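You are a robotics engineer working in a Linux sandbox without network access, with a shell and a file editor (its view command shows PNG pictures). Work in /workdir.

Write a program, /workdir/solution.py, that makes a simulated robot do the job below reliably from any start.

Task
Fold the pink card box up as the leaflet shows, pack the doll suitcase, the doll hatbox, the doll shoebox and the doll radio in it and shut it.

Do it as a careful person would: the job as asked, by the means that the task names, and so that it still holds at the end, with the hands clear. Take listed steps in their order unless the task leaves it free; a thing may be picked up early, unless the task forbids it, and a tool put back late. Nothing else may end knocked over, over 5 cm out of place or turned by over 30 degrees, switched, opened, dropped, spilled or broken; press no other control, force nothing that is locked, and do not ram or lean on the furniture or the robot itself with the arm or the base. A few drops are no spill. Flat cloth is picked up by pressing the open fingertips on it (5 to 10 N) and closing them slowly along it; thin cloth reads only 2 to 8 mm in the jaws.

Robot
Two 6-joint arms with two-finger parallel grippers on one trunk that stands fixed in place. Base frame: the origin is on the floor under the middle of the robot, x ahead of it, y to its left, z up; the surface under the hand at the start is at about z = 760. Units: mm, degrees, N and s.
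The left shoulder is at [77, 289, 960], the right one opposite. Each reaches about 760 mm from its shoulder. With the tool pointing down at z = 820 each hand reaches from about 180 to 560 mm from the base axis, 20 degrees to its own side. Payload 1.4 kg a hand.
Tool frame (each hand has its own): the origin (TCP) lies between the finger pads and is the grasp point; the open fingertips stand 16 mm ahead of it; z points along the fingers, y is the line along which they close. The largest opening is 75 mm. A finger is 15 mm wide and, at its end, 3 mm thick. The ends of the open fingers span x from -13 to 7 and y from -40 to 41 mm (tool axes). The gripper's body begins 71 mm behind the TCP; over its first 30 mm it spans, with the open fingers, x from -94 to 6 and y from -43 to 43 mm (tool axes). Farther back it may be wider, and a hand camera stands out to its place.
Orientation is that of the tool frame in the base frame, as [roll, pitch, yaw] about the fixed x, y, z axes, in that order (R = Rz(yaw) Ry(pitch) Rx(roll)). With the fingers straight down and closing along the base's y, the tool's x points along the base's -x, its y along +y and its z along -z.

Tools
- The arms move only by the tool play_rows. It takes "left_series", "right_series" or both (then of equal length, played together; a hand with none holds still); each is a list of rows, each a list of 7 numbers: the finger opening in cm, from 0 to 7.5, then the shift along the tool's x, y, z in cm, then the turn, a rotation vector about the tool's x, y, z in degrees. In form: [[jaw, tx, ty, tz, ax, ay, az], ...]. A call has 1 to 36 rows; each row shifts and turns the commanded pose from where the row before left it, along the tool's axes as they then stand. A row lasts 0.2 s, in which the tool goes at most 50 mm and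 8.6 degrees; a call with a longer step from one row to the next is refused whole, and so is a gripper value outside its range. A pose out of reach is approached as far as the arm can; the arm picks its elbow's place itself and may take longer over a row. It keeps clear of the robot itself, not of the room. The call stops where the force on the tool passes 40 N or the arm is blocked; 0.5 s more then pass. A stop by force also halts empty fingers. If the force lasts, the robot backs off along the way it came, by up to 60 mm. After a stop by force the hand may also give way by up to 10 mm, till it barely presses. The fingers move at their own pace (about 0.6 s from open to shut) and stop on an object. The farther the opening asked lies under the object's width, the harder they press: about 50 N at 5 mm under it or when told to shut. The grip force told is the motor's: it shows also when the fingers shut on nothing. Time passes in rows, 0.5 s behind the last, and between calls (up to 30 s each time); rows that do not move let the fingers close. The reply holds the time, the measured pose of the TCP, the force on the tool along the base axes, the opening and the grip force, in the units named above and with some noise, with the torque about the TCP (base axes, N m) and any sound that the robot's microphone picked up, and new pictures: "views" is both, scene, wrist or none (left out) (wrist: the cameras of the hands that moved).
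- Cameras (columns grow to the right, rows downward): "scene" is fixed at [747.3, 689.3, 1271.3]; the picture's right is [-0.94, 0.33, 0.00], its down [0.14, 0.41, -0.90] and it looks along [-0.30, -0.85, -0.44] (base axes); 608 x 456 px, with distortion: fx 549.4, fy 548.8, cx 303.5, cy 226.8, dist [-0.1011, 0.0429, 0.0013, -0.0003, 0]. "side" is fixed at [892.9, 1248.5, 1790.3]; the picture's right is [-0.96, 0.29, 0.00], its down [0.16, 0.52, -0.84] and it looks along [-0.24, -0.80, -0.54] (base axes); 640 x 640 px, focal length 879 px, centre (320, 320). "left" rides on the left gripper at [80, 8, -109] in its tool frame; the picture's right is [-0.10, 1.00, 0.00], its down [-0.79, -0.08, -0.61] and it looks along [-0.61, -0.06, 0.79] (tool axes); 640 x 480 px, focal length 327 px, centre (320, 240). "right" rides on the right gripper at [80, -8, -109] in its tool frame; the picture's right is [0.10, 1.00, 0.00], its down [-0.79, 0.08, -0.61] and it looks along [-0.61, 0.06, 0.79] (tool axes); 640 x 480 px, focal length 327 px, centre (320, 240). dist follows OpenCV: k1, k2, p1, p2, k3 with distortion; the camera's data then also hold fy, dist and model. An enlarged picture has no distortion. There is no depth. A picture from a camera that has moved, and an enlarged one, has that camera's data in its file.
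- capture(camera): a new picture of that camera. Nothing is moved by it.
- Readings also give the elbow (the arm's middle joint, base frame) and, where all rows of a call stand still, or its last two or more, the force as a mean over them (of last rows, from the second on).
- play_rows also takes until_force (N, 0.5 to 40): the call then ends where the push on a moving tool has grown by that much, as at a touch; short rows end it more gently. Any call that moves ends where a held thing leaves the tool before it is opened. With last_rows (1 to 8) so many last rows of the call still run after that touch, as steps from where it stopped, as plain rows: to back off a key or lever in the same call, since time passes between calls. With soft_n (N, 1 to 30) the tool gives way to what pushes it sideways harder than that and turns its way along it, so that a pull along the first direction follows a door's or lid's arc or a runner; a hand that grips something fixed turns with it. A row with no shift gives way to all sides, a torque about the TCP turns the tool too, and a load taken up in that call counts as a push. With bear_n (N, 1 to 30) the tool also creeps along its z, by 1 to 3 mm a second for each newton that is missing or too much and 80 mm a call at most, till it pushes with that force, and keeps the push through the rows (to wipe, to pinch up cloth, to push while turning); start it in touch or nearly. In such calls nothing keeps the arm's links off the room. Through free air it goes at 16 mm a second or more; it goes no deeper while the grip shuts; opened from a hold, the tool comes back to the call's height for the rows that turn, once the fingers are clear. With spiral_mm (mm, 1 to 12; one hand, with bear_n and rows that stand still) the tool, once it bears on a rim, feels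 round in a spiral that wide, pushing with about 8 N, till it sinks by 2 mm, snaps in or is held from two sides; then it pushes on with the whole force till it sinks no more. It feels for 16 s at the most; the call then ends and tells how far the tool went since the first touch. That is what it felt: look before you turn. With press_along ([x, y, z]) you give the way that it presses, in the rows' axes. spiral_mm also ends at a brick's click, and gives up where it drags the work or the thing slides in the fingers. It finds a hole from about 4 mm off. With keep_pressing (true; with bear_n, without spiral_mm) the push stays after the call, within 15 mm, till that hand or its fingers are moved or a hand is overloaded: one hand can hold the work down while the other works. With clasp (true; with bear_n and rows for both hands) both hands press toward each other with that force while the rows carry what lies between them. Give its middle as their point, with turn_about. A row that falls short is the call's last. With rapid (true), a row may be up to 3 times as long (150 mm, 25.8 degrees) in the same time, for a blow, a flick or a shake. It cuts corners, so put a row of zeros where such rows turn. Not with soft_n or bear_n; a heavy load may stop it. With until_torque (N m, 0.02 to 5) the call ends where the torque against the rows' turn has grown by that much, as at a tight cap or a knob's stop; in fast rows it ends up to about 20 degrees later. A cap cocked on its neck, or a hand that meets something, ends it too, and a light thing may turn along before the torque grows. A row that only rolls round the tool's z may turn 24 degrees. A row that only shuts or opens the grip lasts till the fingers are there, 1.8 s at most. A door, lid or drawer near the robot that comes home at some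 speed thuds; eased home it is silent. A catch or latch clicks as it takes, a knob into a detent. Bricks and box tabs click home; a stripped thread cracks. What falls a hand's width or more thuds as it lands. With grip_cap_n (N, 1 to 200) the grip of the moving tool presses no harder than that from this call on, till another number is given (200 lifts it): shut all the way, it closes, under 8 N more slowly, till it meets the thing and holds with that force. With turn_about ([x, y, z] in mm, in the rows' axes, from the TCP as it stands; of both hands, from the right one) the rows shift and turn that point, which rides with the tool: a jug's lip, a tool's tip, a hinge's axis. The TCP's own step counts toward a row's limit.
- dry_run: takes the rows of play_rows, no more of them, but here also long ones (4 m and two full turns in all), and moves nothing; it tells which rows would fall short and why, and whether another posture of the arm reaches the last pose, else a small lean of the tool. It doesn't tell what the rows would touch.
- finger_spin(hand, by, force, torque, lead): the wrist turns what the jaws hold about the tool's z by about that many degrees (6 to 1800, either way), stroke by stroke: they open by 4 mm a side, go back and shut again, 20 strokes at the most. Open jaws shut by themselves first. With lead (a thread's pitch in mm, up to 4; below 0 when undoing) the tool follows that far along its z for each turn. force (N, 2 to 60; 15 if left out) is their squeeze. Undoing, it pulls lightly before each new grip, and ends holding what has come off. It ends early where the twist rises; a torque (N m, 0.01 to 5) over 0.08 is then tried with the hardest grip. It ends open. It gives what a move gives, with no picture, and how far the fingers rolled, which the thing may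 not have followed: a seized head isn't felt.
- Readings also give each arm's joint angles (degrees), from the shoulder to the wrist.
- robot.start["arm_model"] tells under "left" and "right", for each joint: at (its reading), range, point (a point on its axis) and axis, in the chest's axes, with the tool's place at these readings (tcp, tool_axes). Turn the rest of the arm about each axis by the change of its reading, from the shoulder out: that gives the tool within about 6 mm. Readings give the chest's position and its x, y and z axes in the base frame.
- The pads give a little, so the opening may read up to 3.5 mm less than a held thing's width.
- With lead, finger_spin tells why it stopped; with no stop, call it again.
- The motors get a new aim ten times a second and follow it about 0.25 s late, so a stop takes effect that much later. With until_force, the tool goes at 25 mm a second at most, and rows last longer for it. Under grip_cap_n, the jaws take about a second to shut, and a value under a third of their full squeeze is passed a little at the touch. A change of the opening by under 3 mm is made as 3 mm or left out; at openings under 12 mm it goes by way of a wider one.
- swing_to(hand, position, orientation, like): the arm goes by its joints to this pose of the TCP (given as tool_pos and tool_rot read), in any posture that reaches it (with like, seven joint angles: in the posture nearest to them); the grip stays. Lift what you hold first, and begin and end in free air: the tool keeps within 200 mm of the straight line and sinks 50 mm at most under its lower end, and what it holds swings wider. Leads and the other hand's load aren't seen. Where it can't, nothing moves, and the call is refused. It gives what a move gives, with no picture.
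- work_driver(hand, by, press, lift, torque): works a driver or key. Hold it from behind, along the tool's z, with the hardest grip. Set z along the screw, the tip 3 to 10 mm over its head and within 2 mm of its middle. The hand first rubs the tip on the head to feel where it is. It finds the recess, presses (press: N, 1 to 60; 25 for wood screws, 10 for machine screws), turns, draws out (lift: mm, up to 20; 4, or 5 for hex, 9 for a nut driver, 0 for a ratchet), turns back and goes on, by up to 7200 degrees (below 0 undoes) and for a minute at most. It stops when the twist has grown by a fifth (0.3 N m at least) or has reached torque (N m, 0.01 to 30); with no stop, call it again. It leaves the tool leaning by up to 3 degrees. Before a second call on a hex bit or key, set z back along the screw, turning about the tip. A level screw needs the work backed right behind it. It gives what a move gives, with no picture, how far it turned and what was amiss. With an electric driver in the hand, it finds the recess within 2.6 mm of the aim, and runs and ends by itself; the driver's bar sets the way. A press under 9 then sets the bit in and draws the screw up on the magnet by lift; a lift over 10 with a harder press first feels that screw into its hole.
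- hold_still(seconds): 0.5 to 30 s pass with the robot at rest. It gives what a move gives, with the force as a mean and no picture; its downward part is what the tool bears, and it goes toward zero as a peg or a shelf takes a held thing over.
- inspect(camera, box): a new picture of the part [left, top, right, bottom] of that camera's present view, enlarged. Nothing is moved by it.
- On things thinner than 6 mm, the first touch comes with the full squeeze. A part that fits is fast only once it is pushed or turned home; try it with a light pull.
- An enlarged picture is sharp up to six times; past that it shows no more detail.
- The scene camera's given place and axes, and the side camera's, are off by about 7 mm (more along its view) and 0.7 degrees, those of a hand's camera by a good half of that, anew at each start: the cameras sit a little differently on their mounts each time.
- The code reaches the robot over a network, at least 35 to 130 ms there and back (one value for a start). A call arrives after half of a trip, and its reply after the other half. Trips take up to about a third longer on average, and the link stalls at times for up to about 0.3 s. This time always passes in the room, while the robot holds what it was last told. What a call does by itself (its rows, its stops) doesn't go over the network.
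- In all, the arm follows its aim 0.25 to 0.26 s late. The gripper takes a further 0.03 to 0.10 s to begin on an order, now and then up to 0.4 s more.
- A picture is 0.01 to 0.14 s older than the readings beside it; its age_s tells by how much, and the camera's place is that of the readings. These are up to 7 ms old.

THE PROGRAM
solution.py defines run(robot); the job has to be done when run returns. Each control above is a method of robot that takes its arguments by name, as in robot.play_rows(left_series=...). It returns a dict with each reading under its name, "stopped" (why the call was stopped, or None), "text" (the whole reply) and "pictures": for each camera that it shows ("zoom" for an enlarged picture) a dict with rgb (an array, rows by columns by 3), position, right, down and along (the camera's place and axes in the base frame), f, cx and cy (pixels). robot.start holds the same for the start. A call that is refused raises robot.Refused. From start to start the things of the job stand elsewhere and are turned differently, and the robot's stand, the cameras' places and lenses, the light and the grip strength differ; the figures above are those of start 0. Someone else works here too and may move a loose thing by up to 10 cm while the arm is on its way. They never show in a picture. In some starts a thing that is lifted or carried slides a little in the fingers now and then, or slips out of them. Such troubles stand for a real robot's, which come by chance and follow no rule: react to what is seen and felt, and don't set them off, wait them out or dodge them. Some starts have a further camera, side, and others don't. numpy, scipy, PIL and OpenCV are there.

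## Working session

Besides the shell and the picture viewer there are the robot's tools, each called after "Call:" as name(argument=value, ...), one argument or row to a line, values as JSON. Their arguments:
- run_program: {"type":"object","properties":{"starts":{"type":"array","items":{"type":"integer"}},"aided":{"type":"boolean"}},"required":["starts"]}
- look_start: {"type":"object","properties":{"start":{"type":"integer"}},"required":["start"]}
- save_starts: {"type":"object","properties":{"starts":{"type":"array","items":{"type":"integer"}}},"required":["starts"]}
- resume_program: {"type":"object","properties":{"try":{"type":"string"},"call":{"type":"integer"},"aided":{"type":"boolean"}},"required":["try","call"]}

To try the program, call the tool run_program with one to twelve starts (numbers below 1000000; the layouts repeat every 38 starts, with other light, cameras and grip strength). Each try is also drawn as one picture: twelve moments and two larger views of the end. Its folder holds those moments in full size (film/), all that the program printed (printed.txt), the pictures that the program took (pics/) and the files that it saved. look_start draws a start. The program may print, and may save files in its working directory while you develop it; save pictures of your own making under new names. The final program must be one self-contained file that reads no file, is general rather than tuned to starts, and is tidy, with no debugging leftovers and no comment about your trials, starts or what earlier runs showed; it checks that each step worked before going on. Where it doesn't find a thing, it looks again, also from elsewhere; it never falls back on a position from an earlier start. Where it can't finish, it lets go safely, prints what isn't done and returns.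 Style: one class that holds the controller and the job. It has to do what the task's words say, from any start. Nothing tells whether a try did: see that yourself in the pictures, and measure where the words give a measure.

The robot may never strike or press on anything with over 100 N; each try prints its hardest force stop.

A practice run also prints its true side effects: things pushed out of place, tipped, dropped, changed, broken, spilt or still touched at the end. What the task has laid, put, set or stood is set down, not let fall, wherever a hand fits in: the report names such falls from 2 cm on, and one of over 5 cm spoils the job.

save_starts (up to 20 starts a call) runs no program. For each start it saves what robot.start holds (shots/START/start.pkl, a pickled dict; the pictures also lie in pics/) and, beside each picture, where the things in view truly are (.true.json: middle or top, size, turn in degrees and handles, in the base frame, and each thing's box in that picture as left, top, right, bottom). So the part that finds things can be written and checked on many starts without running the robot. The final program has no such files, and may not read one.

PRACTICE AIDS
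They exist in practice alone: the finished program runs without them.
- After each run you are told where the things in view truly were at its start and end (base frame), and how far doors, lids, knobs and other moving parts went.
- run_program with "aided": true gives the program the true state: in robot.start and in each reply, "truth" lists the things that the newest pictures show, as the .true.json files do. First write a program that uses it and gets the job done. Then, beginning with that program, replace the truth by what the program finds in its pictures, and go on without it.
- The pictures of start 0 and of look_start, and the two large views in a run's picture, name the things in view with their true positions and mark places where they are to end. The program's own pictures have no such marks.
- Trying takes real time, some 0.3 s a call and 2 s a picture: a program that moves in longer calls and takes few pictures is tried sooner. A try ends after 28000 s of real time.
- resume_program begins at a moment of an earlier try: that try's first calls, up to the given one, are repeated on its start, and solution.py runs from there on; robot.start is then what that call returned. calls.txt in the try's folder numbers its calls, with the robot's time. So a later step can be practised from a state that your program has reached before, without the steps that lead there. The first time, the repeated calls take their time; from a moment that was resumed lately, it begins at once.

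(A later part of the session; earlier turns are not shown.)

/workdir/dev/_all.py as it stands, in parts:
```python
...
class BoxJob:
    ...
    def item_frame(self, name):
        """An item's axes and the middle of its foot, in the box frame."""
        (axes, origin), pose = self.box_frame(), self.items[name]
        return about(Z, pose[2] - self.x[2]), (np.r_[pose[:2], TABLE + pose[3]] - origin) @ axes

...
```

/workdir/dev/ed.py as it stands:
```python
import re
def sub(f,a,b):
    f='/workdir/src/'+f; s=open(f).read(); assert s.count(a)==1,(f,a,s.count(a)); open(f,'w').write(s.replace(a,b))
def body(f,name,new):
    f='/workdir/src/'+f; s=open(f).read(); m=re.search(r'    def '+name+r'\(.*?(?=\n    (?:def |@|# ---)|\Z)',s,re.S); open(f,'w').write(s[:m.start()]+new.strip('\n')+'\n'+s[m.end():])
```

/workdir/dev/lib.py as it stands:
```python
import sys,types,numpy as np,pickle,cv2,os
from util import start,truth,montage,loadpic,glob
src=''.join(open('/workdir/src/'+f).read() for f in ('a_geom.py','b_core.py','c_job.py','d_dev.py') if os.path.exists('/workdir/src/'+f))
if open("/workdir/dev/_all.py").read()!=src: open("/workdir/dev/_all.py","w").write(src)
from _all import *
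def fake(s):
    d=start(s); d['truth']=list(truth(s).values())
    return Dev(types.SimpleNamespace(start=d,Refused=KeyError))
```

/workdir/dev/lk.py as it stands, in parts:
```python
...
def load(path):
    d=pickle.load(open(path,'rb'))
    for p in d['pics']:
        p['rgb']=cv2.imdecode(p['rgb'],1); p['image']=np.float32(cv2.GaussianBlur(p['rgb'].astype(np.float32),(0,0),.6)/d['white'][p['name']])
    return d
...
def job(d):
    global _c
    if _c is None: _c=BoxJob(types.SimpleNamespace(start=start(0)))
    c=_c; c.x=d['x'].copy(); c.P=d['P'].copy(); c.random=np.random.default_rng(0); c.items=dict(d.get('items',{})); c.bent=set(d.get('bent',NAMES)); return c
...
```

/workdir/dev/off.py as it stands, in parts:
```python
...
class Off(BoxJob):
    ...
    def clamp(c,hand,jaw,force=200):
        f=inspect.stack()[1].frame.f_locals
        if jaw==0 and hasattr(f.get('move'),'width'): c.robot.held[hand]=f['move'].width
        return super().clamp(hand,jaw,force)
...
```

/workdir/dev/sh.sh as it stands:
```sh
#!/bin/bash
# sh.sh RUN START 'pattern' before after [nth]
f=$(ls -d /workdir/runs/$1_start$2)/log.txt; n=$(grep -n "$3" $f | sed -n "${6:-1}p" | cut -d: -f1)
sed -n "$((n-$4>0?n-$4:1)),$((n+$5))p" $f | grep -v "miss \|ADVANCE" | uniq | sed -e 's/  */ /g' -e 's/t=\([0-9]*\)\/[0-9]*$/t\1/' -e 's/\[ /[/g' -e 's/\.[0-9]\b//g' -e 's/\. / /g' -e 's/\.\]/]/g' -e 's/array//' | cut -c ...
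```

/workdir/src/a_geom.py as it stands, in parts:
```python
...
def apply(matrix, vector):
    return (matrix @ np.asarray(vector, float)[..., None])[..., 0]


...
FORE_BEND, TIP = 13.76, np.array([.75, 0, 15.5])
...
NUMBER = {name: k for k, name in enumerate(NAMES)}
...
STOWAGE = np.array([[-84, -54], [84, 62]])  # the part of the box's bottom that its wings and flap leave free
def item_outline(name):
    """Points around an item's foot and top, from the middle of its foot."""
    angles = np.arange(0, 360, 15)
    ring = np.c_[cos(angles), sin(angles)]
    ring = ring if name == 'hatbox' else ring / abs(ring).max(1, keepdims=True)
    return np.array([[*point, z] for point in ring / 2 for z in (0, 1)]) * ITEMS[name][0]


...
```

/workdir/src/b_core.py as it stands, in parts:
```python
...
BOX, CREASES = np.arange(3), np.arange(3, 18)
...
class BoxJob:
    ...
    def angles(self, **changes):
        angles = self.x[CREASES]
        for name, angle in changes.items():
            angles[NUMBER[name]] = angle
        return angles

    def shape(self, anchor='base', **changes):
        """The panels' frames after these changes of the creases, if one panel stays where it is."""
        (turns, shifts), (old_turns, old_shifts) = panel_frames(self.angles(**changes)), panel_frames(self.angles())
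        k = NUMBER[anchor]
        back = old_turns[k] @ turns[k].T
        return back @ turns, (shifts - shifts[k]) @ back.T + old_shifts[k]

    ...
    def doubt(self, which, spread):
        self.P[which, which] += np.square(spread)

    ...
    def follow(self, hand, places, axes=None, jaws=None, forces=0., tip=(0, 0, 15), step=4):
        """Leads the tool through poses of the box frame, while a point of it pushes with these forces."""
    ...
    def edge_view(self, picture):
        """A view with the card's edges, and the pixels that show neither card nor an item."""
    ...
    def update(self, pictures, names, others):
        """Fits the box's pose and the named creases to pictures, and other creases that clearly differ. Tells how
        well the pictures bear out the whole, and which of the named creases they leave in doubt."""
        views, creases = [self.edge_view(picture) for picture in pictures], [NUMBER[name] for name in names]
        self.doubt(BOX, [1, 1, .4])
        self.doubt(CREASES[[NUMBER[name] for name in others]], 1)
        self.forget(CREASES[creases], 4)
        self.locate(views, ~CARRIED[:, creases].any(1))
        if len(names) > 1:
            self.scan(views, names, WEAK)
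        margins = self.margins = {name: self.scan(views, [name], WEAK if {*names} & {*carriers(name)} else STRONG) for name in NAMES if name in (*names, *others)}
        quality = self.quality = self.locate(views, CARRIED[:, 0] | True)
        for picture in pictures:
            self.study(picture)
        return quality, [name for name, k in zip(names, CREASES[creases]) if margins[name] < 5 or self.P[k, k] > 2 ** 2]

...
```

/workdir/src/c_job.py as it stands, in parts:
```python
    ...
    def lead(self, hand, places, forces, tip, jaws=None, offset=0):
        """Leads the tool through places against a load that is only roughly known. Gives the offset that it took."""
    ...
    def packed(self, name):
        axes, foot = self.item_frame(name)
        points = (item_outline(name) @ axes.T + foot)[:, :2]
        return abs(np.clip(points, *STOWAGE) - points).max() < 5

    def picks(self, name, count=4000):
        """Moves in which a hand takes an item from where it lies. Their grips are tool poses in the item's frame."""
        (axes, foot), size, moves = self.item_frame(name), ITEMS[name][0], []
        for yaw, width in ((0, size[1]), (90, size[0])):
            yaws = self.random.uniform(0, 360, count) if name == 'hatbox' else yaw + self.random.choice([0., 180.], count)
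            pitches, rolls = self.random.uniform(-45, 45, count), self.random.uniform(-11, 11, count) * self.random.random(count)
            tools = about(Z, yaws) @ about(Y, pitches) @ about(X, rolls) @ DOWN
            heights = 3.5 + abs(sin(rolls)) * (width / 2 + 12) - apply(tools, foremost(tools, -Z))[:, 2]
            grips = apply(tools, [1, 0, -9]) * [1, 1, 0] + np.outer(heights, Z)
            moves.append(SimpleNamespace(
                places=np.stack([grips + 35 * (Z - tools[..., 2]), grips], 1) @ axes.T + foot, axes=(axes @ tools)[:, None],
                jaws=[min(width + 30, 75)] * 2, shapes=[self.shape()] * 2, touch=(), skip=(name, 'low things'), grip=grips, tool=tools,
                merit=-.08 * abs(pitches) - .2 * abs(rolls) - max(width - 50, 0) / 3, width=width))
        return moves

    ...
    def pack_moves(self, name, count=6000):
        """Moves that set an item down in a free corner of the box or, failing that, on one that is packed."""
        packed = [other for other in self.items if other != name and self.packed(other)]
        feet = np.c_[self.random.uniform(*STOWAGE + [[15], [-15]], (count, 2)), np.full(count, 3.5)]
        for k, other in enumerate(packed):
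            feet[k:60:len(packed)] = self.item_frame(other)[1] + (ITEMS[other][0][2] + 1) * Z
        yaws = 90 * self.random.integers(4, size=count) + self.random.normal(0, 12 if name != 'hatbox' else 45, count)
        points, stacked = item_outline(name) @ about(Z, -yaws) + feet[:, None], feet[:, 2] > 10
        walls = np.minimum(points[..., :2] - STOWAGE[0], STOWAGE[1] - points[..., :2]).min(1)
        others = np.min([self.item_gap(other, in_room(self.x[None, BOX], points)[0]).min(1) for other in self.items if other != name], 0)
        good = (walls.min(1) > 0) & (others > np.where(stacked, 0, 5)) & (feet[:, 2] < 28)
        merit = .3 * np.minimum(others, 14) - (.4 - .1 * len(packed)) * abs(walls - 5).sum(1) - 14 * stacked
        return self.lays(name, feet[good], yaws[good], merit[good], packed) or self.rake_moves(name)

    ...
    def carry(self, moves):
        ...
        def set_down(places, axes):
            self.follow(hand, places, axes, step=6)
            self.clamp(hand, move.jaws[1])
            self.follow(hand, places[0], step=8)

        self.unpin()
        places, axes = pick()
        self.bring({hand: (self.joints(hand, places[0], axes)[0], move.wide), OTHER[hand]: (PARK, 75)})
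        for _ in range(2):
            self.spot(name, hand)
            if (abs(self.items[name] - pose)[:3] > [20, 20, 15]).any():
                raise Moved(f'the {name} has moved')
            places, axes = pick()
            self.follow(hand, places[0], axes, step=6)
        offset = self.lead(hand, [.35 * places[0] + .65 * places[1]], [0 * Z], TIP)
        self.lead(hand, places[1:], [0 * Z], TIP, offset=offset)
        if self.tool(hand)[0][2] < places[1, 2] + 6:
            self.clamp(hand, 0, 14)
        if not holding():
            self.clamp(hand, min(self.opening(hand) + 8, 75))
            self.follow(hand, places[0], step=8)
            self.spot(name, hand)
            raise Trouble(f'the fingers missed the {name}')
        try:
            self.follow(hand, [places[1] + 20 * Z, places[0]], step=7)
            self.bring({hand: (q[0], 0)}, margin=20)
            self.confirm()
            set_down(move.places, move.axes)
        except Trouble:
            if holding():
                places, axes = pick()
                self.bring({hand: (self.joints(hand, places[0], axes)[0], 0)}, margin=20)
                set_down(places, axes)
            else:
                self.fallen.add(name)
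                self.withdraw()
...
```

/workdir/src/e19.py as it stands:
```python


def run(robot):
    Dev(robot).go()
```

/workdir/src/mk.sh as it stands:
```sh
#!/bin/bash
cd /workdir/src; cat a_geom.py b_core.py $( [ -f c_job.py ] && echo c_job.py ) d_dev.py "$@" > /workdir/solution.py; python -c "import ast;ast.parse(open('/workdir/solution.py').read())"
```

```bash
cd /workdir/dev; python - <<'E'
from ed import *
sub('b_core.py','''        well the pictures bear out the whole, and which of the named creases they leave in doubt."""
        views, creases = [self.edge_view(picture) for picture in pictures], [NUMBER[name] for name in names]''',
'''        well the pictures bear out the whole, and which creases are in doubt or come as a surprise."""
        views, creases, old = [self.edge_view(picture) for picture in pictures], [NUMBER[name] for name in names], self.angles()''')
sub('b_core.py','''        return quality, [name for name, k in zip(names, CREASES[creases]) if margins[name] < 5 or self.P[k, k] > 2 ** 2]''',
'''        doubtful = [name for name, k in zip(names, CREASES[creases]) if margins[name] < 5 or self.P[k, k] > 2 ** 2]
        return quality, doubtful or [name for name in others if name not in names and abs(self.angles() - old)[NUMBER[name]] > 20][:2]''')
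E
grep -h "look " /workdir/runs/080_start*/log.txt | wc -l; ./sh.sh 080 40 'STEP radio' 0 70 2 | head -90
```

```text
812
 STEP radio
 chose right q [19 21 127 15 113 43] lean 29 at [-45 32 28] hold None 0s
 item radio True [379 -256 1784 3] off [0 -6] -2 z 771 tilt 0
964 r carry tip [-31 44 80] err [1 0 -0] F [2 0 -0] w 59 t1506
 item radio True [378 -253 1786 3] off [-0 -3] 0 z 771 tilt 0
967 r carry tip [-30 43 79] err [0 1 -1 ] F [-2 -0 0] w 59 t1507
969 r lead tip [-38 48 37] err [2 1 -0] F [-0 -0 2 ] w 59 t1511
971 r lead tip [-39 47 37] err [3 1 0 ] F [2 1 0] w 59 t1512
973 r lead tip [-46 51 14] err [2 2 -0] F [0 -0 1] w 59 t1514
976 r carry tip [-28 43 79] err [2 1 -1] F [-0 -0 -2 ] w 33 sideL=89 rearL=83 box [352 -176 158] t1523
 look 53 n4 q-33 off [-5 -27 -1] rearL:93/83 box [383 -169 149]
986 r set_down tip [-51 42 19] err [-4 -7 4] F [0 1 3] w 33 back=32 rearL=91 box [396 -187 139] t1532
989 r set_down tip [-30 43 79] err [1 0 -0] F [0 0 -1] w 42 rearL=84 t1536
TROUBLE the box isn't as it was
 look 54 n4 q39 off [0 -1 -0] rearL:93/84 
 STEP lid
 chose right q [-54 1 142 37 62 16] lean 26 at [-5 251 81] hold (([12 , -76, 64]), 49) 3s
 look 55 n4 q43 off [0 -1 -0] rearL:93/84 
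1005 l lead tip [11 -68 60] err [0 -1 0] F [-0 0 0] w 0 t1564
1007 l pin tip [16 -66 46] err [5 -0 -3] F [0 -3 16] w 0 front=90 t1566
1009 r shut_lid tip [1 243 68] err [2 1 -0] F [0 -1 1] w 0 t1567
1013 r shut_lid tip [0 14 97] err [1 2 -2] F [-0 -0 2] w 0 back=90 lid=50 t1580
1015 r shut_lid tip [-0 7 90] err [-0 1 0] F [-2 -0 0] w 73 lid=58 t1582
 look 56 n3 q45 off [0 -1 -0] rearL:93/84 
1020 r step_on tip [0 4 84] err [0 1 0] F [-1 -0 2] w 73 lid=62 t1585
1022 r stand tip [24 51 60] err [-0 6 -5] F [-0 -0 1] w 73 lid=64 t1586
 stand 64 [35 69 51] [-0 9 80]
1024 r step_on tip [3 14 89] err [3 6 -6 ] F [-0 -0 -1] w 73 lid=56 t1588
1026 r step_on tip [3 8 89] err [4 7 -7] F [2 3 0] w 73 lid=58 t1589
1028 r step_on tip [3 3 83] err [3 7 -4] F [-0 5 5] w 73 lid=63 t1590
1030 r stand tip [28 47 62] err [2 9 -5] F [0 2 4] w 73 t1591
 stand 65 [39 65 54] [2 5 82]
1032 l shut_lid tip [12 -118 76] err [0 -1 0] F [-0 -0 0] w 0 front=90 flap=51 rearL=90 t1595
 look 57 n3 q44 off [0 -1 -0] flap:55/51 
1037 r stand tip [27 49 60] err [2 10 -8] F [0 0 4 ] w 73 lid=65 t1598
 stand 65 [38 67 52] [2 6 79]
 look 58 n3 q26 off [0 -1 -0] flap:55/51 
1046 l lead tip [1 -93 71] err [0 -0 0] F [-0 -0 1] w 0 t1613
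1048 l tuck_flap tip [0 -78 72] err [0 0 2] F [-1 -2 -1] w 0 flap=53 t1614
1050 l tuck_flap tip [1 -71 62] err [1 1 0] F [-1 -4 -0] w 0 flap=68 t1616
1052 r stand tip [27 50 59] err [2 11 -9] F [1 3 9] w 73 t1617
 stand 66 [38 68 51] [2 7 78]
1054 l tuck_flap tip [1 -65 56] err [0 1 -0] F [-1 -3 -1] w 0 flap=82 t1618
1056 l tuck_flap tip [1 -61 54] err [1 -3 -3] F [-2 -4 -2] w 0 flap=88 t1620
1058 l lead tip [1 -55 52] err [0 -6 -5] F [-4 -4 -2 ] w 0 flap=98 t1621
1060 l lead tip [1 -51 51] err [1 -8 -10] F [-0 -4 -3] w 0 flap=104 t1622
1062 l lead tip [2 -48 51] err [3 -7 -16] F [-1 -3 -4] w 0 flap=109 t1624
1064 l tuck_flap tip [2 -48 54] err [5 -6 -18] F [-4 -3 -6] w 0 flap=111 t1625
1066 r stand tip [28 45 53] err [3 10 -5] F [0 8 16] w 73 lid=81 flap=116 t1627
 stand 84 [39 65 51] [3 -1 58]
1068 l lead tip [-2 -63 76] err [-6 -1 10] F [0 0 -0] w 0 lid=84 flap=94 t1629
1070 l lead tip [3 -60 67] err [-6 0 9] F [-2 -0 -0] w 0 t1631
1072 l tuck_flap tip [6 -112 86] err [2 -2 -4] F [-0 -0 -0] w 0 t1633
1074 r stand tip [27 46 52] err [2 11 -6] F [-1 -0 8 ] w 73 t1634
 stand 84 [38 66 50] [1 -0 56]
 look 59 n3 q35 ['flap'] off [1 -0 -0] flap:59/94 
 vantage ['flap']
 look 60 n4 q39 ['flap'] off [1 -0 -0] flap:79/93 back=89 lid=86 flap=93
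1082 r stand tip [27 45 50] err [2 11 -1 ] F [2 4 13] w 73 back=90 lid=92 flap=88 rearR=90 t1643
 stand 97 [38 65 53] [1 -0 44]
```

```bash
cd /workdir/dev; ./sh.sh 080 40 'STEP radio' 0 17 1; echo; ./sh.sh 080 42 'STEP suitcase' 0 60 1 | grep -v "lead\|carry"; python - <<'E'
from lk import *
for s in (39,40,42,43,44,45,46,48,51,63,66):
    f=f'/workdir/runs/080_start{s}'; o=[]
    for p in sorted(glob.glob(f+'/spot*.pkl')):
        d=pickle.load(open(p,'rb')); c=job(d); n=d['name']
        new=c.item_frame(n); c.items[n]=d['pose']; old=c.item_frame(n)
        if abs(old[1][:2]).max()<80:
            pts=(item_outline(n)@new[0].T+new[1])[:,:2]
            o.append(f"{n[:2]}{(new[1]-old[1])[:2].round().astype(int)}{abs(np.clip(pts,*STOWAGE)-pts).max():.0f}")
    print(s,*o)
E
```

```text
 STEP radio
 chose right q [10 24 122 26 76 -66] lean 12 at [-46 46 23] hold None 0s
 RESYNC right [-0 2 -2 1 -0 -0] [0, 0, 0]
 RESYNC None [-0 0 -0 0 -0 -0] [0, 0, -0]
 item radio True [491 11 -59 4] off [2 -2] -1 z 772 tilt 0
933 r carry tip [-108 -224 77] err [2 0 -1] F [4 4 -0] w 74 t1463
 item radio True [491 12 -58 4] off [2 -1] 0 z 772 tilt 0
936 r carry tip [-109 -225 79] err [1 0 1] F [2 2 -1] w 74 t1464
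938 r lead tip [-113 -228 32] err [0 -0 -0] F [0 -0 0] w 74 t1468
940 r lead tip [-116 -231 11 ] err [0 -1 1] F [0 0 0] w 74 t1470
943 r carry tip [-110 -225 74] err [-0 0 -3] F [0 -0 -0] w 51 t1476
 look 52 n4 q41 off [1 -1 0 ] 
953 r set_down tip [-44 44 9] err [1 1 0] F [1 0 1 ] w 51 sideL=92 rearL=88 box [345 -194 171] t1492
956 r set_down tip [-45 43 77] err [1 -0 0] F [0 0 -1] w 63 t1496
 item radio True [377 -256 1786 3] off [-1 -6] 0 z 771 tilt 0

 STEP suitcase
 chose left q [53 34 105 24 72 -48] lean 19 at [45 -15 23] hold None 0s
826 l unpin tip [1 0 35] err [0 -3 1] F [0 0 -1] w 0 t1222
 item suitcase True [566 196 52 4] off [-4 7] 1 z 773 tilt 0
 item suitcase True [567 198 52 4] off [-3 9] 1 z 773 tilt 0
 look 47 n4 q24 off [0 -0 0] lid:3/11 wingL:120/95 
859 l set_down tip [47 -16 10] err [-0 -5 1 ] F [-0 0 0] w 47 t1270
862 l set_down tip [47 -16 79] err [-0 -5 1] F [-0 0 -0] w 54 t1273
 item suitcase True [287 -18 982 3] off [-9 3] 4 z 772 tilt 0
 STEP hatbox
 chose left q [47 46 83 46 85 -88] lean 1 at [-53 -20 23] hold None 0s
 item hatbox True [503 125 0 4] off [-8 6] -47 z 773 tilt 0
 item hatbox True [503 125 0 4] off [-8 6] -47 z 773 tilt 0
 look 48 n4 q25 off [0 -0 0] lid:3/11 wingL:120/95 
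896 l set_down tip [-51 -27 10] err [1 -7 2] F [-0 0 1] w 42 t1318
899 l set_down tip [-53 -25 76] err [-0 -5 -0] F [0 -0 -0] w 55 t1322
 item hatbox True [382 7 1222 3] off [-8 1] -47 z 772 tilt 0
 STEP shoebox
 chose left q [45 39 99 8 83 -13] lean 30 at [-49 23 25] hold None 0s
 item shoebox True [627 134 42 4] off [-7 3] 2 z 773 tilt 0
 item shoebox True [636 143 44 4] off [2 12] 4 z 773 tilt 0
 look 49 n4 q28 off [0 -0 -0] lid:2/11 wingL:120/95 
933 l set_down tip [-51 26 15] err [0 -4 2] F [-0 0 0] w 49 t1364
936 l set_down tip [-52 26 79] err [0 -4 -1] F [0 0 -1] w 62 t1367
 item shoebox True [400 -56 753 3] off [-5 0] 0 z 772 tilt 0
39 sh[-1 -7]0 ra[-1 -3]0 su[ 4 -9]0 ha[-1 -7]0
40 su[1 4]0 ha[-3 10]0 sh[-1  4]0 ra[2 8]7 ra[-2  0]8 ra[ 1 -3]4
42 su[  5 -14]15 su[2 1]14 su[1 1]13 su[-1 -1]0 su[  0 -15]9 ha[  1 -10]0 sh[-3 10]0 ra[ 0 -9]0 su[1 3]4 su[2 9]0
43 ra[0 5]0 su[-1  0]0 ha[-2  4]0 sh[ 4 -4]0
44 su[2 4]0 ha[2 3]0 sh[1 2]0 ra[0 5]0
45 sh[-1 -4]0 ra[-2 11]0 su[ 3 -3]0 ha[-2 -2]0
46 ra[-3  9]0 su[1 4]0 ha[5 7]0 sh[3 2]0
48 ha[3 1]0 sh[-1  1]0 ra[5 1]0 su[9 9]2
51 sh[0 1]0 ra[2 6]0 su[ 0 -1]0 ha[6 6]0
63 sh[-3 -7]0 ra[-2 -1]0 su[ 2 -3]0 ha[-3 -2]0
66 ra[-3 -5]0 su[-3  2]0 ha[-1  0]0 sh[-2  2]0
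```

```bash
cd /workdir/dev; python - <<'E'
from ed import *
sub('c_job.py','''            grips = apply(tools, [1, 0, -9]) * [1, 1, 0] + np.outer(heights, Z)
            moves.append(SimpleNamespace(
                places=np.stack([grips + 35 * (Z - tools[..., 2]), grips], 1) @ axes.T + foot, axes=(axes @ tools)[:, None],
                jaws=[min(width + 30, 75)] * 2, shapes=[self.shape()] * 2, touch=(), skip=(name, 'low things'), grip=grips, tool=tools,
''','''            grips, jaws = apply(tools, [1, 0, -9]) * [1, 1, 0] + np.outer(heights, Z), np.minimum(width + np.array([30, 30, 20, 10, 2]), 75)
            moves.append(SimpleNamespace(
                places=np.stack([grips + 35 * (Z - tools[..., 2])] + 4 * [grips], 1) @ axes.T + foot, axes=(axes @ tools)[:, None],
                jaws=jaws, shapes=[self.shape()] * 5, touch=(), skip=(name, 'low things'), grip=grips, tool=tools,
''')
sub('c_job.py','''        good = (walls.min(1) > 0) & (others > np.where(stacked, 0, 5)) & (feet[:, 2] < 28)
        merit = .3 * np.minimum(others, 14) - (.4 - .1 * len(packed)) * abs(walls - 5).sum(1) - 14 * stacked
''','''        good = (walls.min(1) > 0) & (others > np.where(stacked, 0, 5)) & (feet[:, 2] < 28)
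        merit = .3 * np.minimum(others, 14) - (.4 - .1 * len(packed)) * abs(walls - 8).sum(1) + .3 * np.minimum(walls, 8).sum(1) - 14 * stacked
''')
sub('c_job.py','''            self.follow(hand, places, axes, step=6)
            self.clamp(hand, move.jaws[1])
            self.follow(hand, places[0], step=8)
''','''            self.follow(hand, places[0], axes, step=6)
            places = places + self.lead(hand, places[:1], [0 * Z], TIP) * [1, 1, 0]
            self.follow(hand, places[1], step=6)
            self.clamp(hand, move.jaws[1])
            self.follow(hand, places[0], step=8)
''')
sub('c_job.py','''        return abs(np.clip(points, *STOWAGE) - points).max() < 5''','''        return abs(np.clip(points, *STOWAGE + [[0, 0], [0, 4]]) - points).max() < 5''')
E
cat off.py | head -80; cat offall.sh
```

```text
"""offline dry run: ideal robot, no physics"""
from lib import *
import _all,sys,time,inspect,traceback
class Ideal:
    Refused=KeyError
    def __init__(s,st):
        s.start=st; s.q={h:np.array(st[h+'_joint angles'])[[0,1,3,4,5,6]] for h in SIDE}; s.w={h:75. for h in SIDE}; s.n=0; s.t=0; s.held={h:0 for h in SIDE}
    def dry_run(s,**k): return {"text":"every row is in reach"}
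    def play_rows(s,left_series=None,right_series=None,**k):
        r={'stopped':None,'text':''}; s.n+=1; s.t+=.6+.2*len(left_series or right_series)
        for h,rows in (('left',left_series),('right',right_series)):
            for row in rows or []:
                if row[0]*10>s.held[h]: s.held[h]=0
                s.w[h]=max(row[0]*10,s.held[h])
            s.q[h]=s.c.pending.get(h,s.c.goal[h])
            r[h+'_joint angles']=np.insert(s.q[h],2,0); r[h+'_grip_width']=s.w[h]; r[h+'_contact_force']=[0,0,0]
        return r
class Off(BoxJob):
    verbose=True
    def __init__(c,s):
        d=start(s); r=Ideal(d); super().__init__(r); r.c=c; c.s=s; c.log=[]
        t=truth(s)['pink card box']; c.x[BOX]=[*t['centre'][:2],t['yaw']]
        h,c.table,c.items=pickle.load(open(f'/workdir/dev/real/{s}.pkl' if os.path.exists(f'/workdir/dev/real/{s}.pkl') else f'/workdir/dev/maps/{s}.pkl','rb')); c.field=distance_field(h); c.h=h; c.home=np.mean([p[:2] for p in c.items.values()],0)
        c.t0=time.time()
    def say(c,*a):
        c.log.append(' '.join(map(str,a)))
        if c.verbose: print(*a,flush=True)
    def trace(c,*a):
        if a[0]=='STEP': c.step=a[1]
    def look_around(c):
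        for h in SIDE: c.goal[h]=PARK; c.aim[h]=forward(h,PARK); c.robot.q[h]=PARK
        c.reply=c.robot.play_rows(left_series=[[7.5,0,0,0,0,0,0]])
    def look(c,**e):
        c.x[CREASES]=c.angles(**e); c.robot.t+=1
        if e: c.say(f'  {c.step}', 'ok', c.last, f't={c.robot.t:.0f} real {time.time()-c.t0:.0f}')
        if 'inner' in e: c.clicks=2; c.x[CREASES]=c.angles(front=90,top=81,inner=99)
    def update(c,*a): return 1,[]
    def snapshots(c): return []
    def lid_seen(c): return 84 if inspect.stack()[1].function=='shut_lid' else 64
    def choose(c,moves):
        r=super().choose(moves); c.last=r[0]; return r
    def spot(c,*a,**k): return True
    pending={}
    def play(c,hand,goals,*a):
        c.pending={hand:np.reshape(goals,(-1,6))[-1]}; super().play(hand,goals,*a); c.pending={}
    def clamp(c,hand,jaw,force=200):
        f=inspect.stack()[1].frame.f_locals
        if jaw==0 and hasattr(f.get('move'),'width'): c.robot.held[hand]=f['move'].width
        return super().clamp(hand,jaw,force)
    def rake(c,moves):
        m=moves[0]; p=c.items[m.item].copy(); super().rake(moves); c.items[m.item]=p+np.r_[m.way,0]; c.say('  rake ok',m.item,c.last)
    def carry(c,moves):
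        super().carry(moves); c.say('  carried',moves[0].item,c.last, f't={c.robot.t:.0f} real {time.time()-c.t0:.0f}')
    def slide(c,poses,tilt):
        c.say("  slide from",c.x[BOX],"to",poses[-1],"tilt",tilt,'in',len(poses),f'real {time.time()-c.t0:.0f}'); super().slide(poses,tilt)
    def advance(c,groups):
        try: super().advance(groups)
        except Trouble as e: c.say('  TROUBLE',[s.name for s in groups[0]],e); c.nt=getattr(c,'nt',0)+1
        if getattr(c,'nt',0)>2: raise GivenUp('too many troubles')
def setang(c,**k): c.x[CREASES]=c.angles(**k)
def why(c):
    """print why variants fail"""
    def options(hand, move, count):
        r=BoxJob.options(c,hand,move,count)
        q,room=c.joints(hand,move.places,move.axes); ok=np.nonzero(room.min(1)>5)[0][:60]
        print('  opt',hand,len(r[0]),'reach',(room.min(1)>5).sum(),'/',len(room), 'best',r[2][:1])
        if len(r[0])<12 and len(ok):
            for k,(jaw,shape) in enumerate(zip(move.jaws,move.shapes)):
                g=c.gaps(hand,q[ok,k],jaw,shape,skip=('arm',*move.skip))
                bad={n:(round(float(v.max()),1),round(float((v>(-3 if n in move.touch else 1.5)).mean()),2)) for n,v in g.items() if (v>(-3 if n in move.touch else 1.5)).mean()<.5}
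                if bad: print('     key',k,bad)
        elif len(ok)==0: print('     room per key',room.max(0).round(0))
        return r
    c.options=options
def draw(c,extra=()):
    im=cv2.applyColorMap(np.uint8(np.clip(c.h/330,0,1)*255),cv2.COLORMAP_TURBO)[...,::-1].copy(); im[c.table>0]=90; im[:36,73:247]//=2
    im=cv2.resize(im,None,fx=3,fy=3,interpolation=cv2.INTER_NEAREST)
    px=lambda p:np.int32(((p[...,:2]-CORNER[:2])/CELL*3+1)[...,::-1])
    for pose,col in [(c.x[BOX],(255,150,170)),*[(e,(0,255,0)) for e in extra]]:
        fr=c.shape()
#!/bin/bash
export OMP_NUM_THREADS=1 OPENBLAS_NUM_THREADS=1
python -c "import lib"
for s in ${@:-$(seq 0 37)}; do echo $s; done | xargs -P2 -I{} sh -c 'python off.py {} > /tmp/off{}.txt 2>&1'
```

```bash
cd /workdir/dev; time ./offall.sh 14 15; tail -n 9 /tmp/off14.txt /tmp/off15.txt | cut -c1-130; cd ../src; ./mk.sh e19.py
```

```text
==> /tmp/off14.txt <==
                       ~~~~~~~~~~~~~~~^^^^^^^^^^^^^^^^^^^^^^^^^^^^^^^^^^^^^^^^^^^^^^^^^^^^^^^^
    return _broadcast_to(array, shape, subok=subok, readonly=True)
    it = np.nditer(
        (array,), flags=['multi_index', 'refs_ok', 'zerosize_ok'] + extras,
        op_flags=['readonly'], itershape=shape, order='C')
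ValueError: operands could not be broadcast together with remapped shapes [original->remapped]: (2,3,3)  and requested shape (1,3,


==> /tmp/off15.txt <==
                       ~~~~~~~~~~~~~~~^^^^^^^^^^^^^^^^^^^^^^^^^^^^^^^^^^^^^^^^^^^^^^^^^^^^^^^^
    return _broadcast_to(array, shape, subok=subok, readonly=True)
    it = np.nditer(
        (array,), flags=['multi_index', 'refs_ok', 'zerosize_ok'] + extras,
        op_flags=['readonly'], itershape=shape, order='C')
ValueError: operands could not be broadcast together with remapped shapes [original->remapped]: (2,3,3)  and requested shape (1,3,

real	1m29.322s
user	2m35.154s
sys	0m2.819s
```

```bash
cd /workdir/dev; python - <<'E'
from ed import *
sub('c_job.py','''            self.follow(hand, places[0], axes, step=6)
            places = places + self.lead''','''            self.follow(hand, places[0], axes, step=6)
            places = places + self.lead''')
sub('c_job.py','''            set_down(move.places, move.axes)''','''            set_down(move.places, move.axes[0])''')
E
time ./offall.sh 14 15; tail -n 9 /tmp/off14.txt /tmp/off15.txt | cut -c1-130; cd ../src; ./mk.sh e19.py
```

```text
==> /tmp/off14.txt <==
  slide from [ 475.6 -279.8  386. ] to [ 349.8 -131.7  566. ] tilt 7 in 18 real 91
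  back wall ok right t=736 real 94
  carried suitcase left t=781 real 95
  carried hatbox right t=820 real 96
  carried shoebox left t=858 real 96
  carried radio left t=892 real 97
  lid ok right t=963 real 99
  lid ok right t=976 real 100
the box is folded, packed and shut

==> /tmp/off15.txt <==
  carried suitcase left t=766 real 76
  carried hatbox left t=795 real 77
  rake ok shoebox left
  carried radio left t=850 real 78
  carried shoebox left t=883 real 78
  slide from [362.8 -51.6 568. ] to [403.6 -42.2 898. ] tilt 7 in 3 real 84
  lid ok right t=967 real 87
  lid ok right t=976 real 87
the box is folded, packed and shut
real	1m40.945s
user	3m3.092s
sys	0m4.024s
```

Call:
run_program(
  starts=[52,53,54,56,57,58,59,61,62,64,87],
  aided=true,
)

```text
start 52: the program ran to its end; ended at 1581 s after 1101 calls; force stops 0; side effects: none; picture: runs/081_start52/film.png
truly, at the start (base frame, mm): pink card box middle [317.0, -146.0, 761.0], turned -124.0 degrees; doll suitcase middle [542.0, 194.0, 773.0], turned -109.0 degrees; pink card box inside top [318.0, -146.0, 763.0], turned -124.0 degrees; doll hatbox middle [509.0, 108.0, 773.0], turned -113.0 degrees; doll shoebox middle [621.0, 160.0, 773.0], turned -120.0 degrees; doll radio middle [584.0, 75.0, 772.0], turned -107.0 degrees; pink card box front wall middle [237.0, -92.0, 761.0], turned to -0.0 degrees (shut 90.0, open 0.0); pink card box left side middle [384.0, -46.0, 761.0], turned to 0.0 degrees (shut 90.0, open 0.0); pink card box wall top middle [215.0, -76.0, 761.0], turned to -0.0 degrees (shut 90.0, open 0.0); pink card box left front ear middle [304.0, 9.0, 761.0], turned to -0.0 degrees (shut 90.0, open 0.0); pink card box back wall middle [396.0, -199.0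, 761.0], turned to -0.0 degrees (shut 90.0, open 0.0); pink card box inner wall middle [192.0, -61.0, 761.0], turned to -0.0 degrees (shut 90.0, open 0.0); pink card box left back ear middle [463.0, -99.0, 761.0], turned to 0.0 degrees (shut 90.0, open 0.0); pink card box right side middle [249.0, -245.0, 761.0], turned to 0.0 degrees (shut 90.0, open 0.0); pink card box right front ear middle [168.0, -191.0, 761.0], turned to -0.0 degrees (shut 90.0, open 0.0); pink card box right back ear middle [328.0, -299.0, 761.0], turned to 0.0 degrees (shut 90.0, open 0.0)
truly, at the end (base frame, mm): pink card box middle [332.0, -67.0, 761.0], turned -164.0 degrees; doll suitcase middle [298.0, -106.0, 772.0], turned -173.0 degrees; pink card box inside top [332.0, -69.0, 763.0], turned -164.0 degrees; doll hatbox middle [279.0, -58.0, 772.0], turned -65.0 degrees; doll shoebox middle [379.0, -85.0, 772.0], turned -145.0 degrees; doll radio middle [361.0, -34.0, 771.0], turned -162.0 degrees; red dress doll right leg middle [345.0, -474.0, 858.0], turned to 66.0 degrees (shut 0.0, open 90.0); red dress doll middle [355.0, -508.0, 858.0], turned -141.0 degrees; red dress doll left leg middle [349.0, -474.0, 837.0], turned to 25.0 degrees (shut 0.0, open 90.0); red dress doll head middle [359.0, -529.0, 870.0], turned to 0.3 degrees (shut 0.0, open 50.0); toy swing middle [353.0, -495.0, 865.0], turned -125.0 degrees; swing seat middle [351.0, -483.0, 829.0], turned to 5.1 degrees (shut 0.0, open 45.0); pink card box right back ear middle [283.0, -152.0, 785.0], turned to 89.7 degrees (shut 90.0, open 0.0); pink card box back wall middle [351.0, -137.0, 786.0], turned to 87.5 degrees (shut 90.0, open 0.0); pink card box lid middle [334.0, -74.0, 809.0], turned to 93.2 degrees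 (shut 90.0, open 0.0); pink card box right lid wing middle [246.0, -96.0, 791.0], turned to 94.8 degrees (shut 90.0, open 0.0)
truly, parts that move: pink card box front wall turns from 90 (shut) to 0 (open) degrees: -0 at the start, -0 to 90.8 on the way, 89.5 at the end; pink card box left side turns from 90 (shut) to 0 (open) degrees: 0 at the start, 0 to 161.3 on the way, 91.3 at the end; pink card box wall top turns from 90 (shut) to 0 (open) degrees: -0 at the start, -0 to 97.2 on the way, 80.3 at the end; pink card box left front ear turns from 90 (shut) to 0 (open) degrees: -0 at the start, -78.9 to 172 on the way, 89.6 at the end; pink card box back wall turns from 90 (shut) to 0 (open) degrees: -0 at the start, -1.9 to 90.6 on the way, 87.5 at the end; pink card box inner wall turns from 90 (shut) to 0 (open) degrees: -0 at the start, -0 to 109.2 on the way, 98.8 at the end; pink card box left back ear turns from 90 (shut) to 0 (open) degrees: 0 at the start, -78.9 to 172 on the way, 90.2 at the end; pink card box right side turns from 90 (shut) to 0 (open) degrees: 0 at the start, 0 to 161.8 on the way, 90 at the end
the box is folded, packed and shut
t=1581 real 2832 cpu 349

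start 53: the program ran to its end; ended at 1862 s after 1008 calls; force stops 0; side effects: none; picture: runs/081_start53/film.png
truly, at the start (base frame, mm): pink card box middle [370.0, -212.0, 761.0], turned -112.0 degrees; doll suitcase middle [651.0, 198.0, 773.0], turned -125.0 degrees; pink card box inside top [371.0, -212.0, 763.0], turned -112.0 degrees; doll hatbox middle [596.0, 124.0, 773.0], turned -129.0 degrees; doll shoebox middle [718.0, 143.0, 773.0], turned -136.0 degrees; doll radio middle [659.0, 72.0, 772.0], turned -123.0 degrees; pink card box inner wall middle [230.0, -156.0, 761.0], turned to 0.0 degrees (shut 90.0, open 0.0); pink card box wall top middle [255.0, -166.0, 761.0], turned to -0.0 degrees (shut 90.0, open 0.0); pink card box left front ear middle [324.0, -64.0, 761.0], turned to -0.0 degrees (shut 90.0, open 0.0); pink card box front wall middle [281.0, -176.0, 761.0], turned to -0.0 degrees (shut 90.0, open 0.0); pink card box left side middle [414.0, -99.0, 761.0], turned to 0.0 degrees (shut 90.0, open 0.0); pink card box right front ear middle [235.0, -288.0, 761.0], turned to -0.0 degrees (shut 90.0, open 0.0); pink card box right side middle [325.0, -324.0, 761.0], turned to 0.0 degrees (shut 90.0, open 0.0); pink card box left back ear middle [503.0, -135.0, 761.0], turned to 0.0 degrees (shut 90.0, open 0.0); pink card box back wall middle [459.0, -247.0, 761.0], turned to -0.0 degrees (shut 90.0, open 0.0); pink card box right back ear middle [414.0, -359.0, 761.0], turned to 0.0 degrees (shut 90.0, open 0.0)
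truly, at the end (base frame, mm): pink card box middle [356.0, -84.0, 761.0], turned -152.0 degrees; doll suitcase middle [651.0, 198.0, 773.0], turned -125.0 degrees; pink card box inside top [357.0, -85.0, 763.0], turned -152.0 degrees; doll hatbox middle [596.0, 124.0, 773.0], turned -129.0 degrees; doll shoebox middle [718.0, 143.0, 773.0], turned -136.0 degrees; doll radio middle [659.0, 72.0, 772.0], turned -123.0 degrees; pink card box right lid wing middle [353.0, -268.0, 840.0], turned to 96.8 degrees (shut 90.0, open 0.0); red dress doll right leg middle [345.0, -474.0, 858.0], turned to 66.0 degrees (shut 0.0, open 90.0); pink card box lid flap middle [463.0, -282.0, 879.0], turned to 53.8 degrees (shut 90.0, open 0.0); red dress doll middle [355.0, -508.0, 858.0], turned -141.0 degrees; red dress doll left leg middle [349.0, -474.0, 837.0], turned to 25.0 degrees (shut 0.0, open 90.0); red dress doll head middle [359.0, -529.0, 870.0], turned to 0.3 degrees (shut 0.0, open 50.0); toy swing middle [353.0, -495.0, 865.0], turned -125.0 degrees; swing seat middle [351.0, -483.0, 829.0], turned to 5.1 degrees (shut 0.0, open 45.0); pink card box lid middle [436.0, -232.0, 823.0], turned to -0.3 degrees (shut 90.0, open 0.0); pink card box right back ear middle [327.0, -176.0, 785.0], turned to 92.7 degrees (shut 90.0, open 0.0)
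truly, parts that move: pink card box inner wall turns from 90 (shut) to 0 (open) degrees: 0 at the start, 0 to 110 on the way, 99.2 at the end; pink card box wall top turns from 90 (shut) to 0 (open) degrees: -0 at the start, -0 to 97.5 on the way, 79.8 at the end; pink card box left front ear turns from 90 (shut) to 0 (open) degrees: -0 at the start, -78.9 to 170.6 on the way, 89.6 at the end; pink card box front wall turns from 90 (shut) to 0 (open) degrees: -0 at the start, -0 to 91.5 on the way, 89.5 at the end; pink card box left side turns from 90 (shut) to 0 (open) degrees: 0 at the start, 0 to 161.6 on the way, 91.6 at the end; pink card box right front ear turns from 90 (shut) to 0 (open) degrees: -0 at the start, -78.9 to 172 on the way, 89.6 at the end; pink card box right side turns from 90 (shut) to 0 (open) degrees: 0 at the start, 0 to 161.6 on the way, 91.2 at the end; pink card box left back ear turns from 90 (shut) to 0 (open) degrees: 0 at the start, -78.9 to 172 on the way, 92.3 at the end
the left arm would fall short: row 10, 11 (row 10: the arm would meet the other arm; short by 4.0 mm and 0.0 degrees; no clear posture reaches the last pose from here; it does with the tool turned by [-10.0, -10.0, 5.0] degrees about the base axes)
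the box has no place where the arms reach it
the box has no place where the arms reach it
the box has no place where the arms reach it
the box has no place where the arms reach it
the box has no place where the arms reach it
the box has no place where the arms reach it
the box has no place where the arms reach it
the box has no place where the arms reach it
the box has no place where the arms reach it
the box has no place where the arms reach it
too much goes wrong
not done: suitcase, hatbox, shoebox, radio
t=1862 real 3176 cpu 625

start 54: the program did not end by itself; ended at 1292 s after 888 calls; force stops 0; side effects: none; picture: runs/081_start54/film.png
truly, at the start (base frame, mm): pink card box middle [486.0, -212.0, 761.0], turned -103.0 degrees; doll suitcase middle [535.0, 246.0, 773.0], turned -158.0 degrees; pink card box inside top [487.0, -212.0, 763.0], turned -103.0 degrees; doll hatbox middle [449.0, 215.0, 773.0], turned -162.0 degrees; doll shoebox middle [561.0, 164.0, 773.0], turned -169.0 degrees; doll radio middle [474.0, 137.0, 772.0], turned -156.0 degrees; pink card box inner wall middle [339.0, -179.0, 761.0], turned to -0.0 degrees (shut 90.0, open 0.0); pink card box left front ear middle [417.0, -73.0, 761.0], turned to -0.0 degrees (shut 90.0, open 0.0); pink card box wall top middle [365.0, -185.0, 761.0], turned to -0.0 degrees (shut 90.0, open 0.0); pink card box front wall middle [392.0, -191.0, 761.0], turned to -0.0 degrees (shut 90.0, open 0.0); pink card box left side middle [512.0, -94.0, 761.0], turned to 0.0 degrees (shut 90.0, open 0.0); pink card box right front ear middle [364.0, -308.0, 761.0], turned to -0.0 degrees (shut 90.0, open 0.0); small white tray middle [505.0, 190.0, 765.0], turned -162.0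 degrees; pink card box right side middle [459.0, -330.0, 761.0], turned to 0.0 degrees (shut 90.0, open 0.0); pink card box left back ear middle [605.0, -115.0, 761.0], turned to 0.0 degrees (shut 90.0, open 0.0); pink card box back wall middle [579.0, -233.0, 761.0], turned to -0.0 degrees (shut 90.0, open 0.0)
truly, at the end (base frame, mm): pink card box middle [622.0, -232.0, 762.0], turned 68.0 degrees; doll suitcase middle [535.0, 246.0, 773.0], turned -158.0 degrees; pink card box inside top [621.0, -231.0, 763.0], turned 68.0 degrees; doll hatbox middle [449.0, 215.0, 773.0], turned -162.0 degrees; doll shoebox middle [561.0, 164.0, 773.0], turned -169.0 degrees; doll radio middle [474.0, 137.0, 772.0], turned -156.0 degrees; pink card box left lid wing middle [413.0, -246.0, 780.0], turned to 95.3 degrees (shut 90.0, open 0.0); pink card box right lid wing middle [480.0, -78.0, 780.0], turned to 96.2 degrees (shut 90.0, open 0.0); pink card box lid middle [449.0, -163.0, 761.0], turned to 0.0 degrees (shut 90.0, open 0.0); pink card box lid flap middle [375.0, -133.0, 776.0], turned to 47.6 degrees (shut 90.0, open 0.0); pink card box back wall middle [533.0, -196.0, 762.0], turned to -0.0 degrees (shut 90.0, open 0.0); pink card box left back ear middle [533.0, -270.0, 785.0], turned to 88.3 degrees (shut 90.0, open 0.0); pink card box right back ear middle [585.0, -143.0, 785.0], turned to 92.1 degrees (shut 90.0, open 0.0); pink card box right side middle [658.0, -142.0, 786.0], turned to 91.3 degrees (shut 90.0, open 0.0); pink card box left side middle [587.0, -321.0, 786.0], turned to 91.0 degrees (shut 90.0, open 0.0); twist tie middle [658.0, 13.0, 764.0], turned -90.0 degrees
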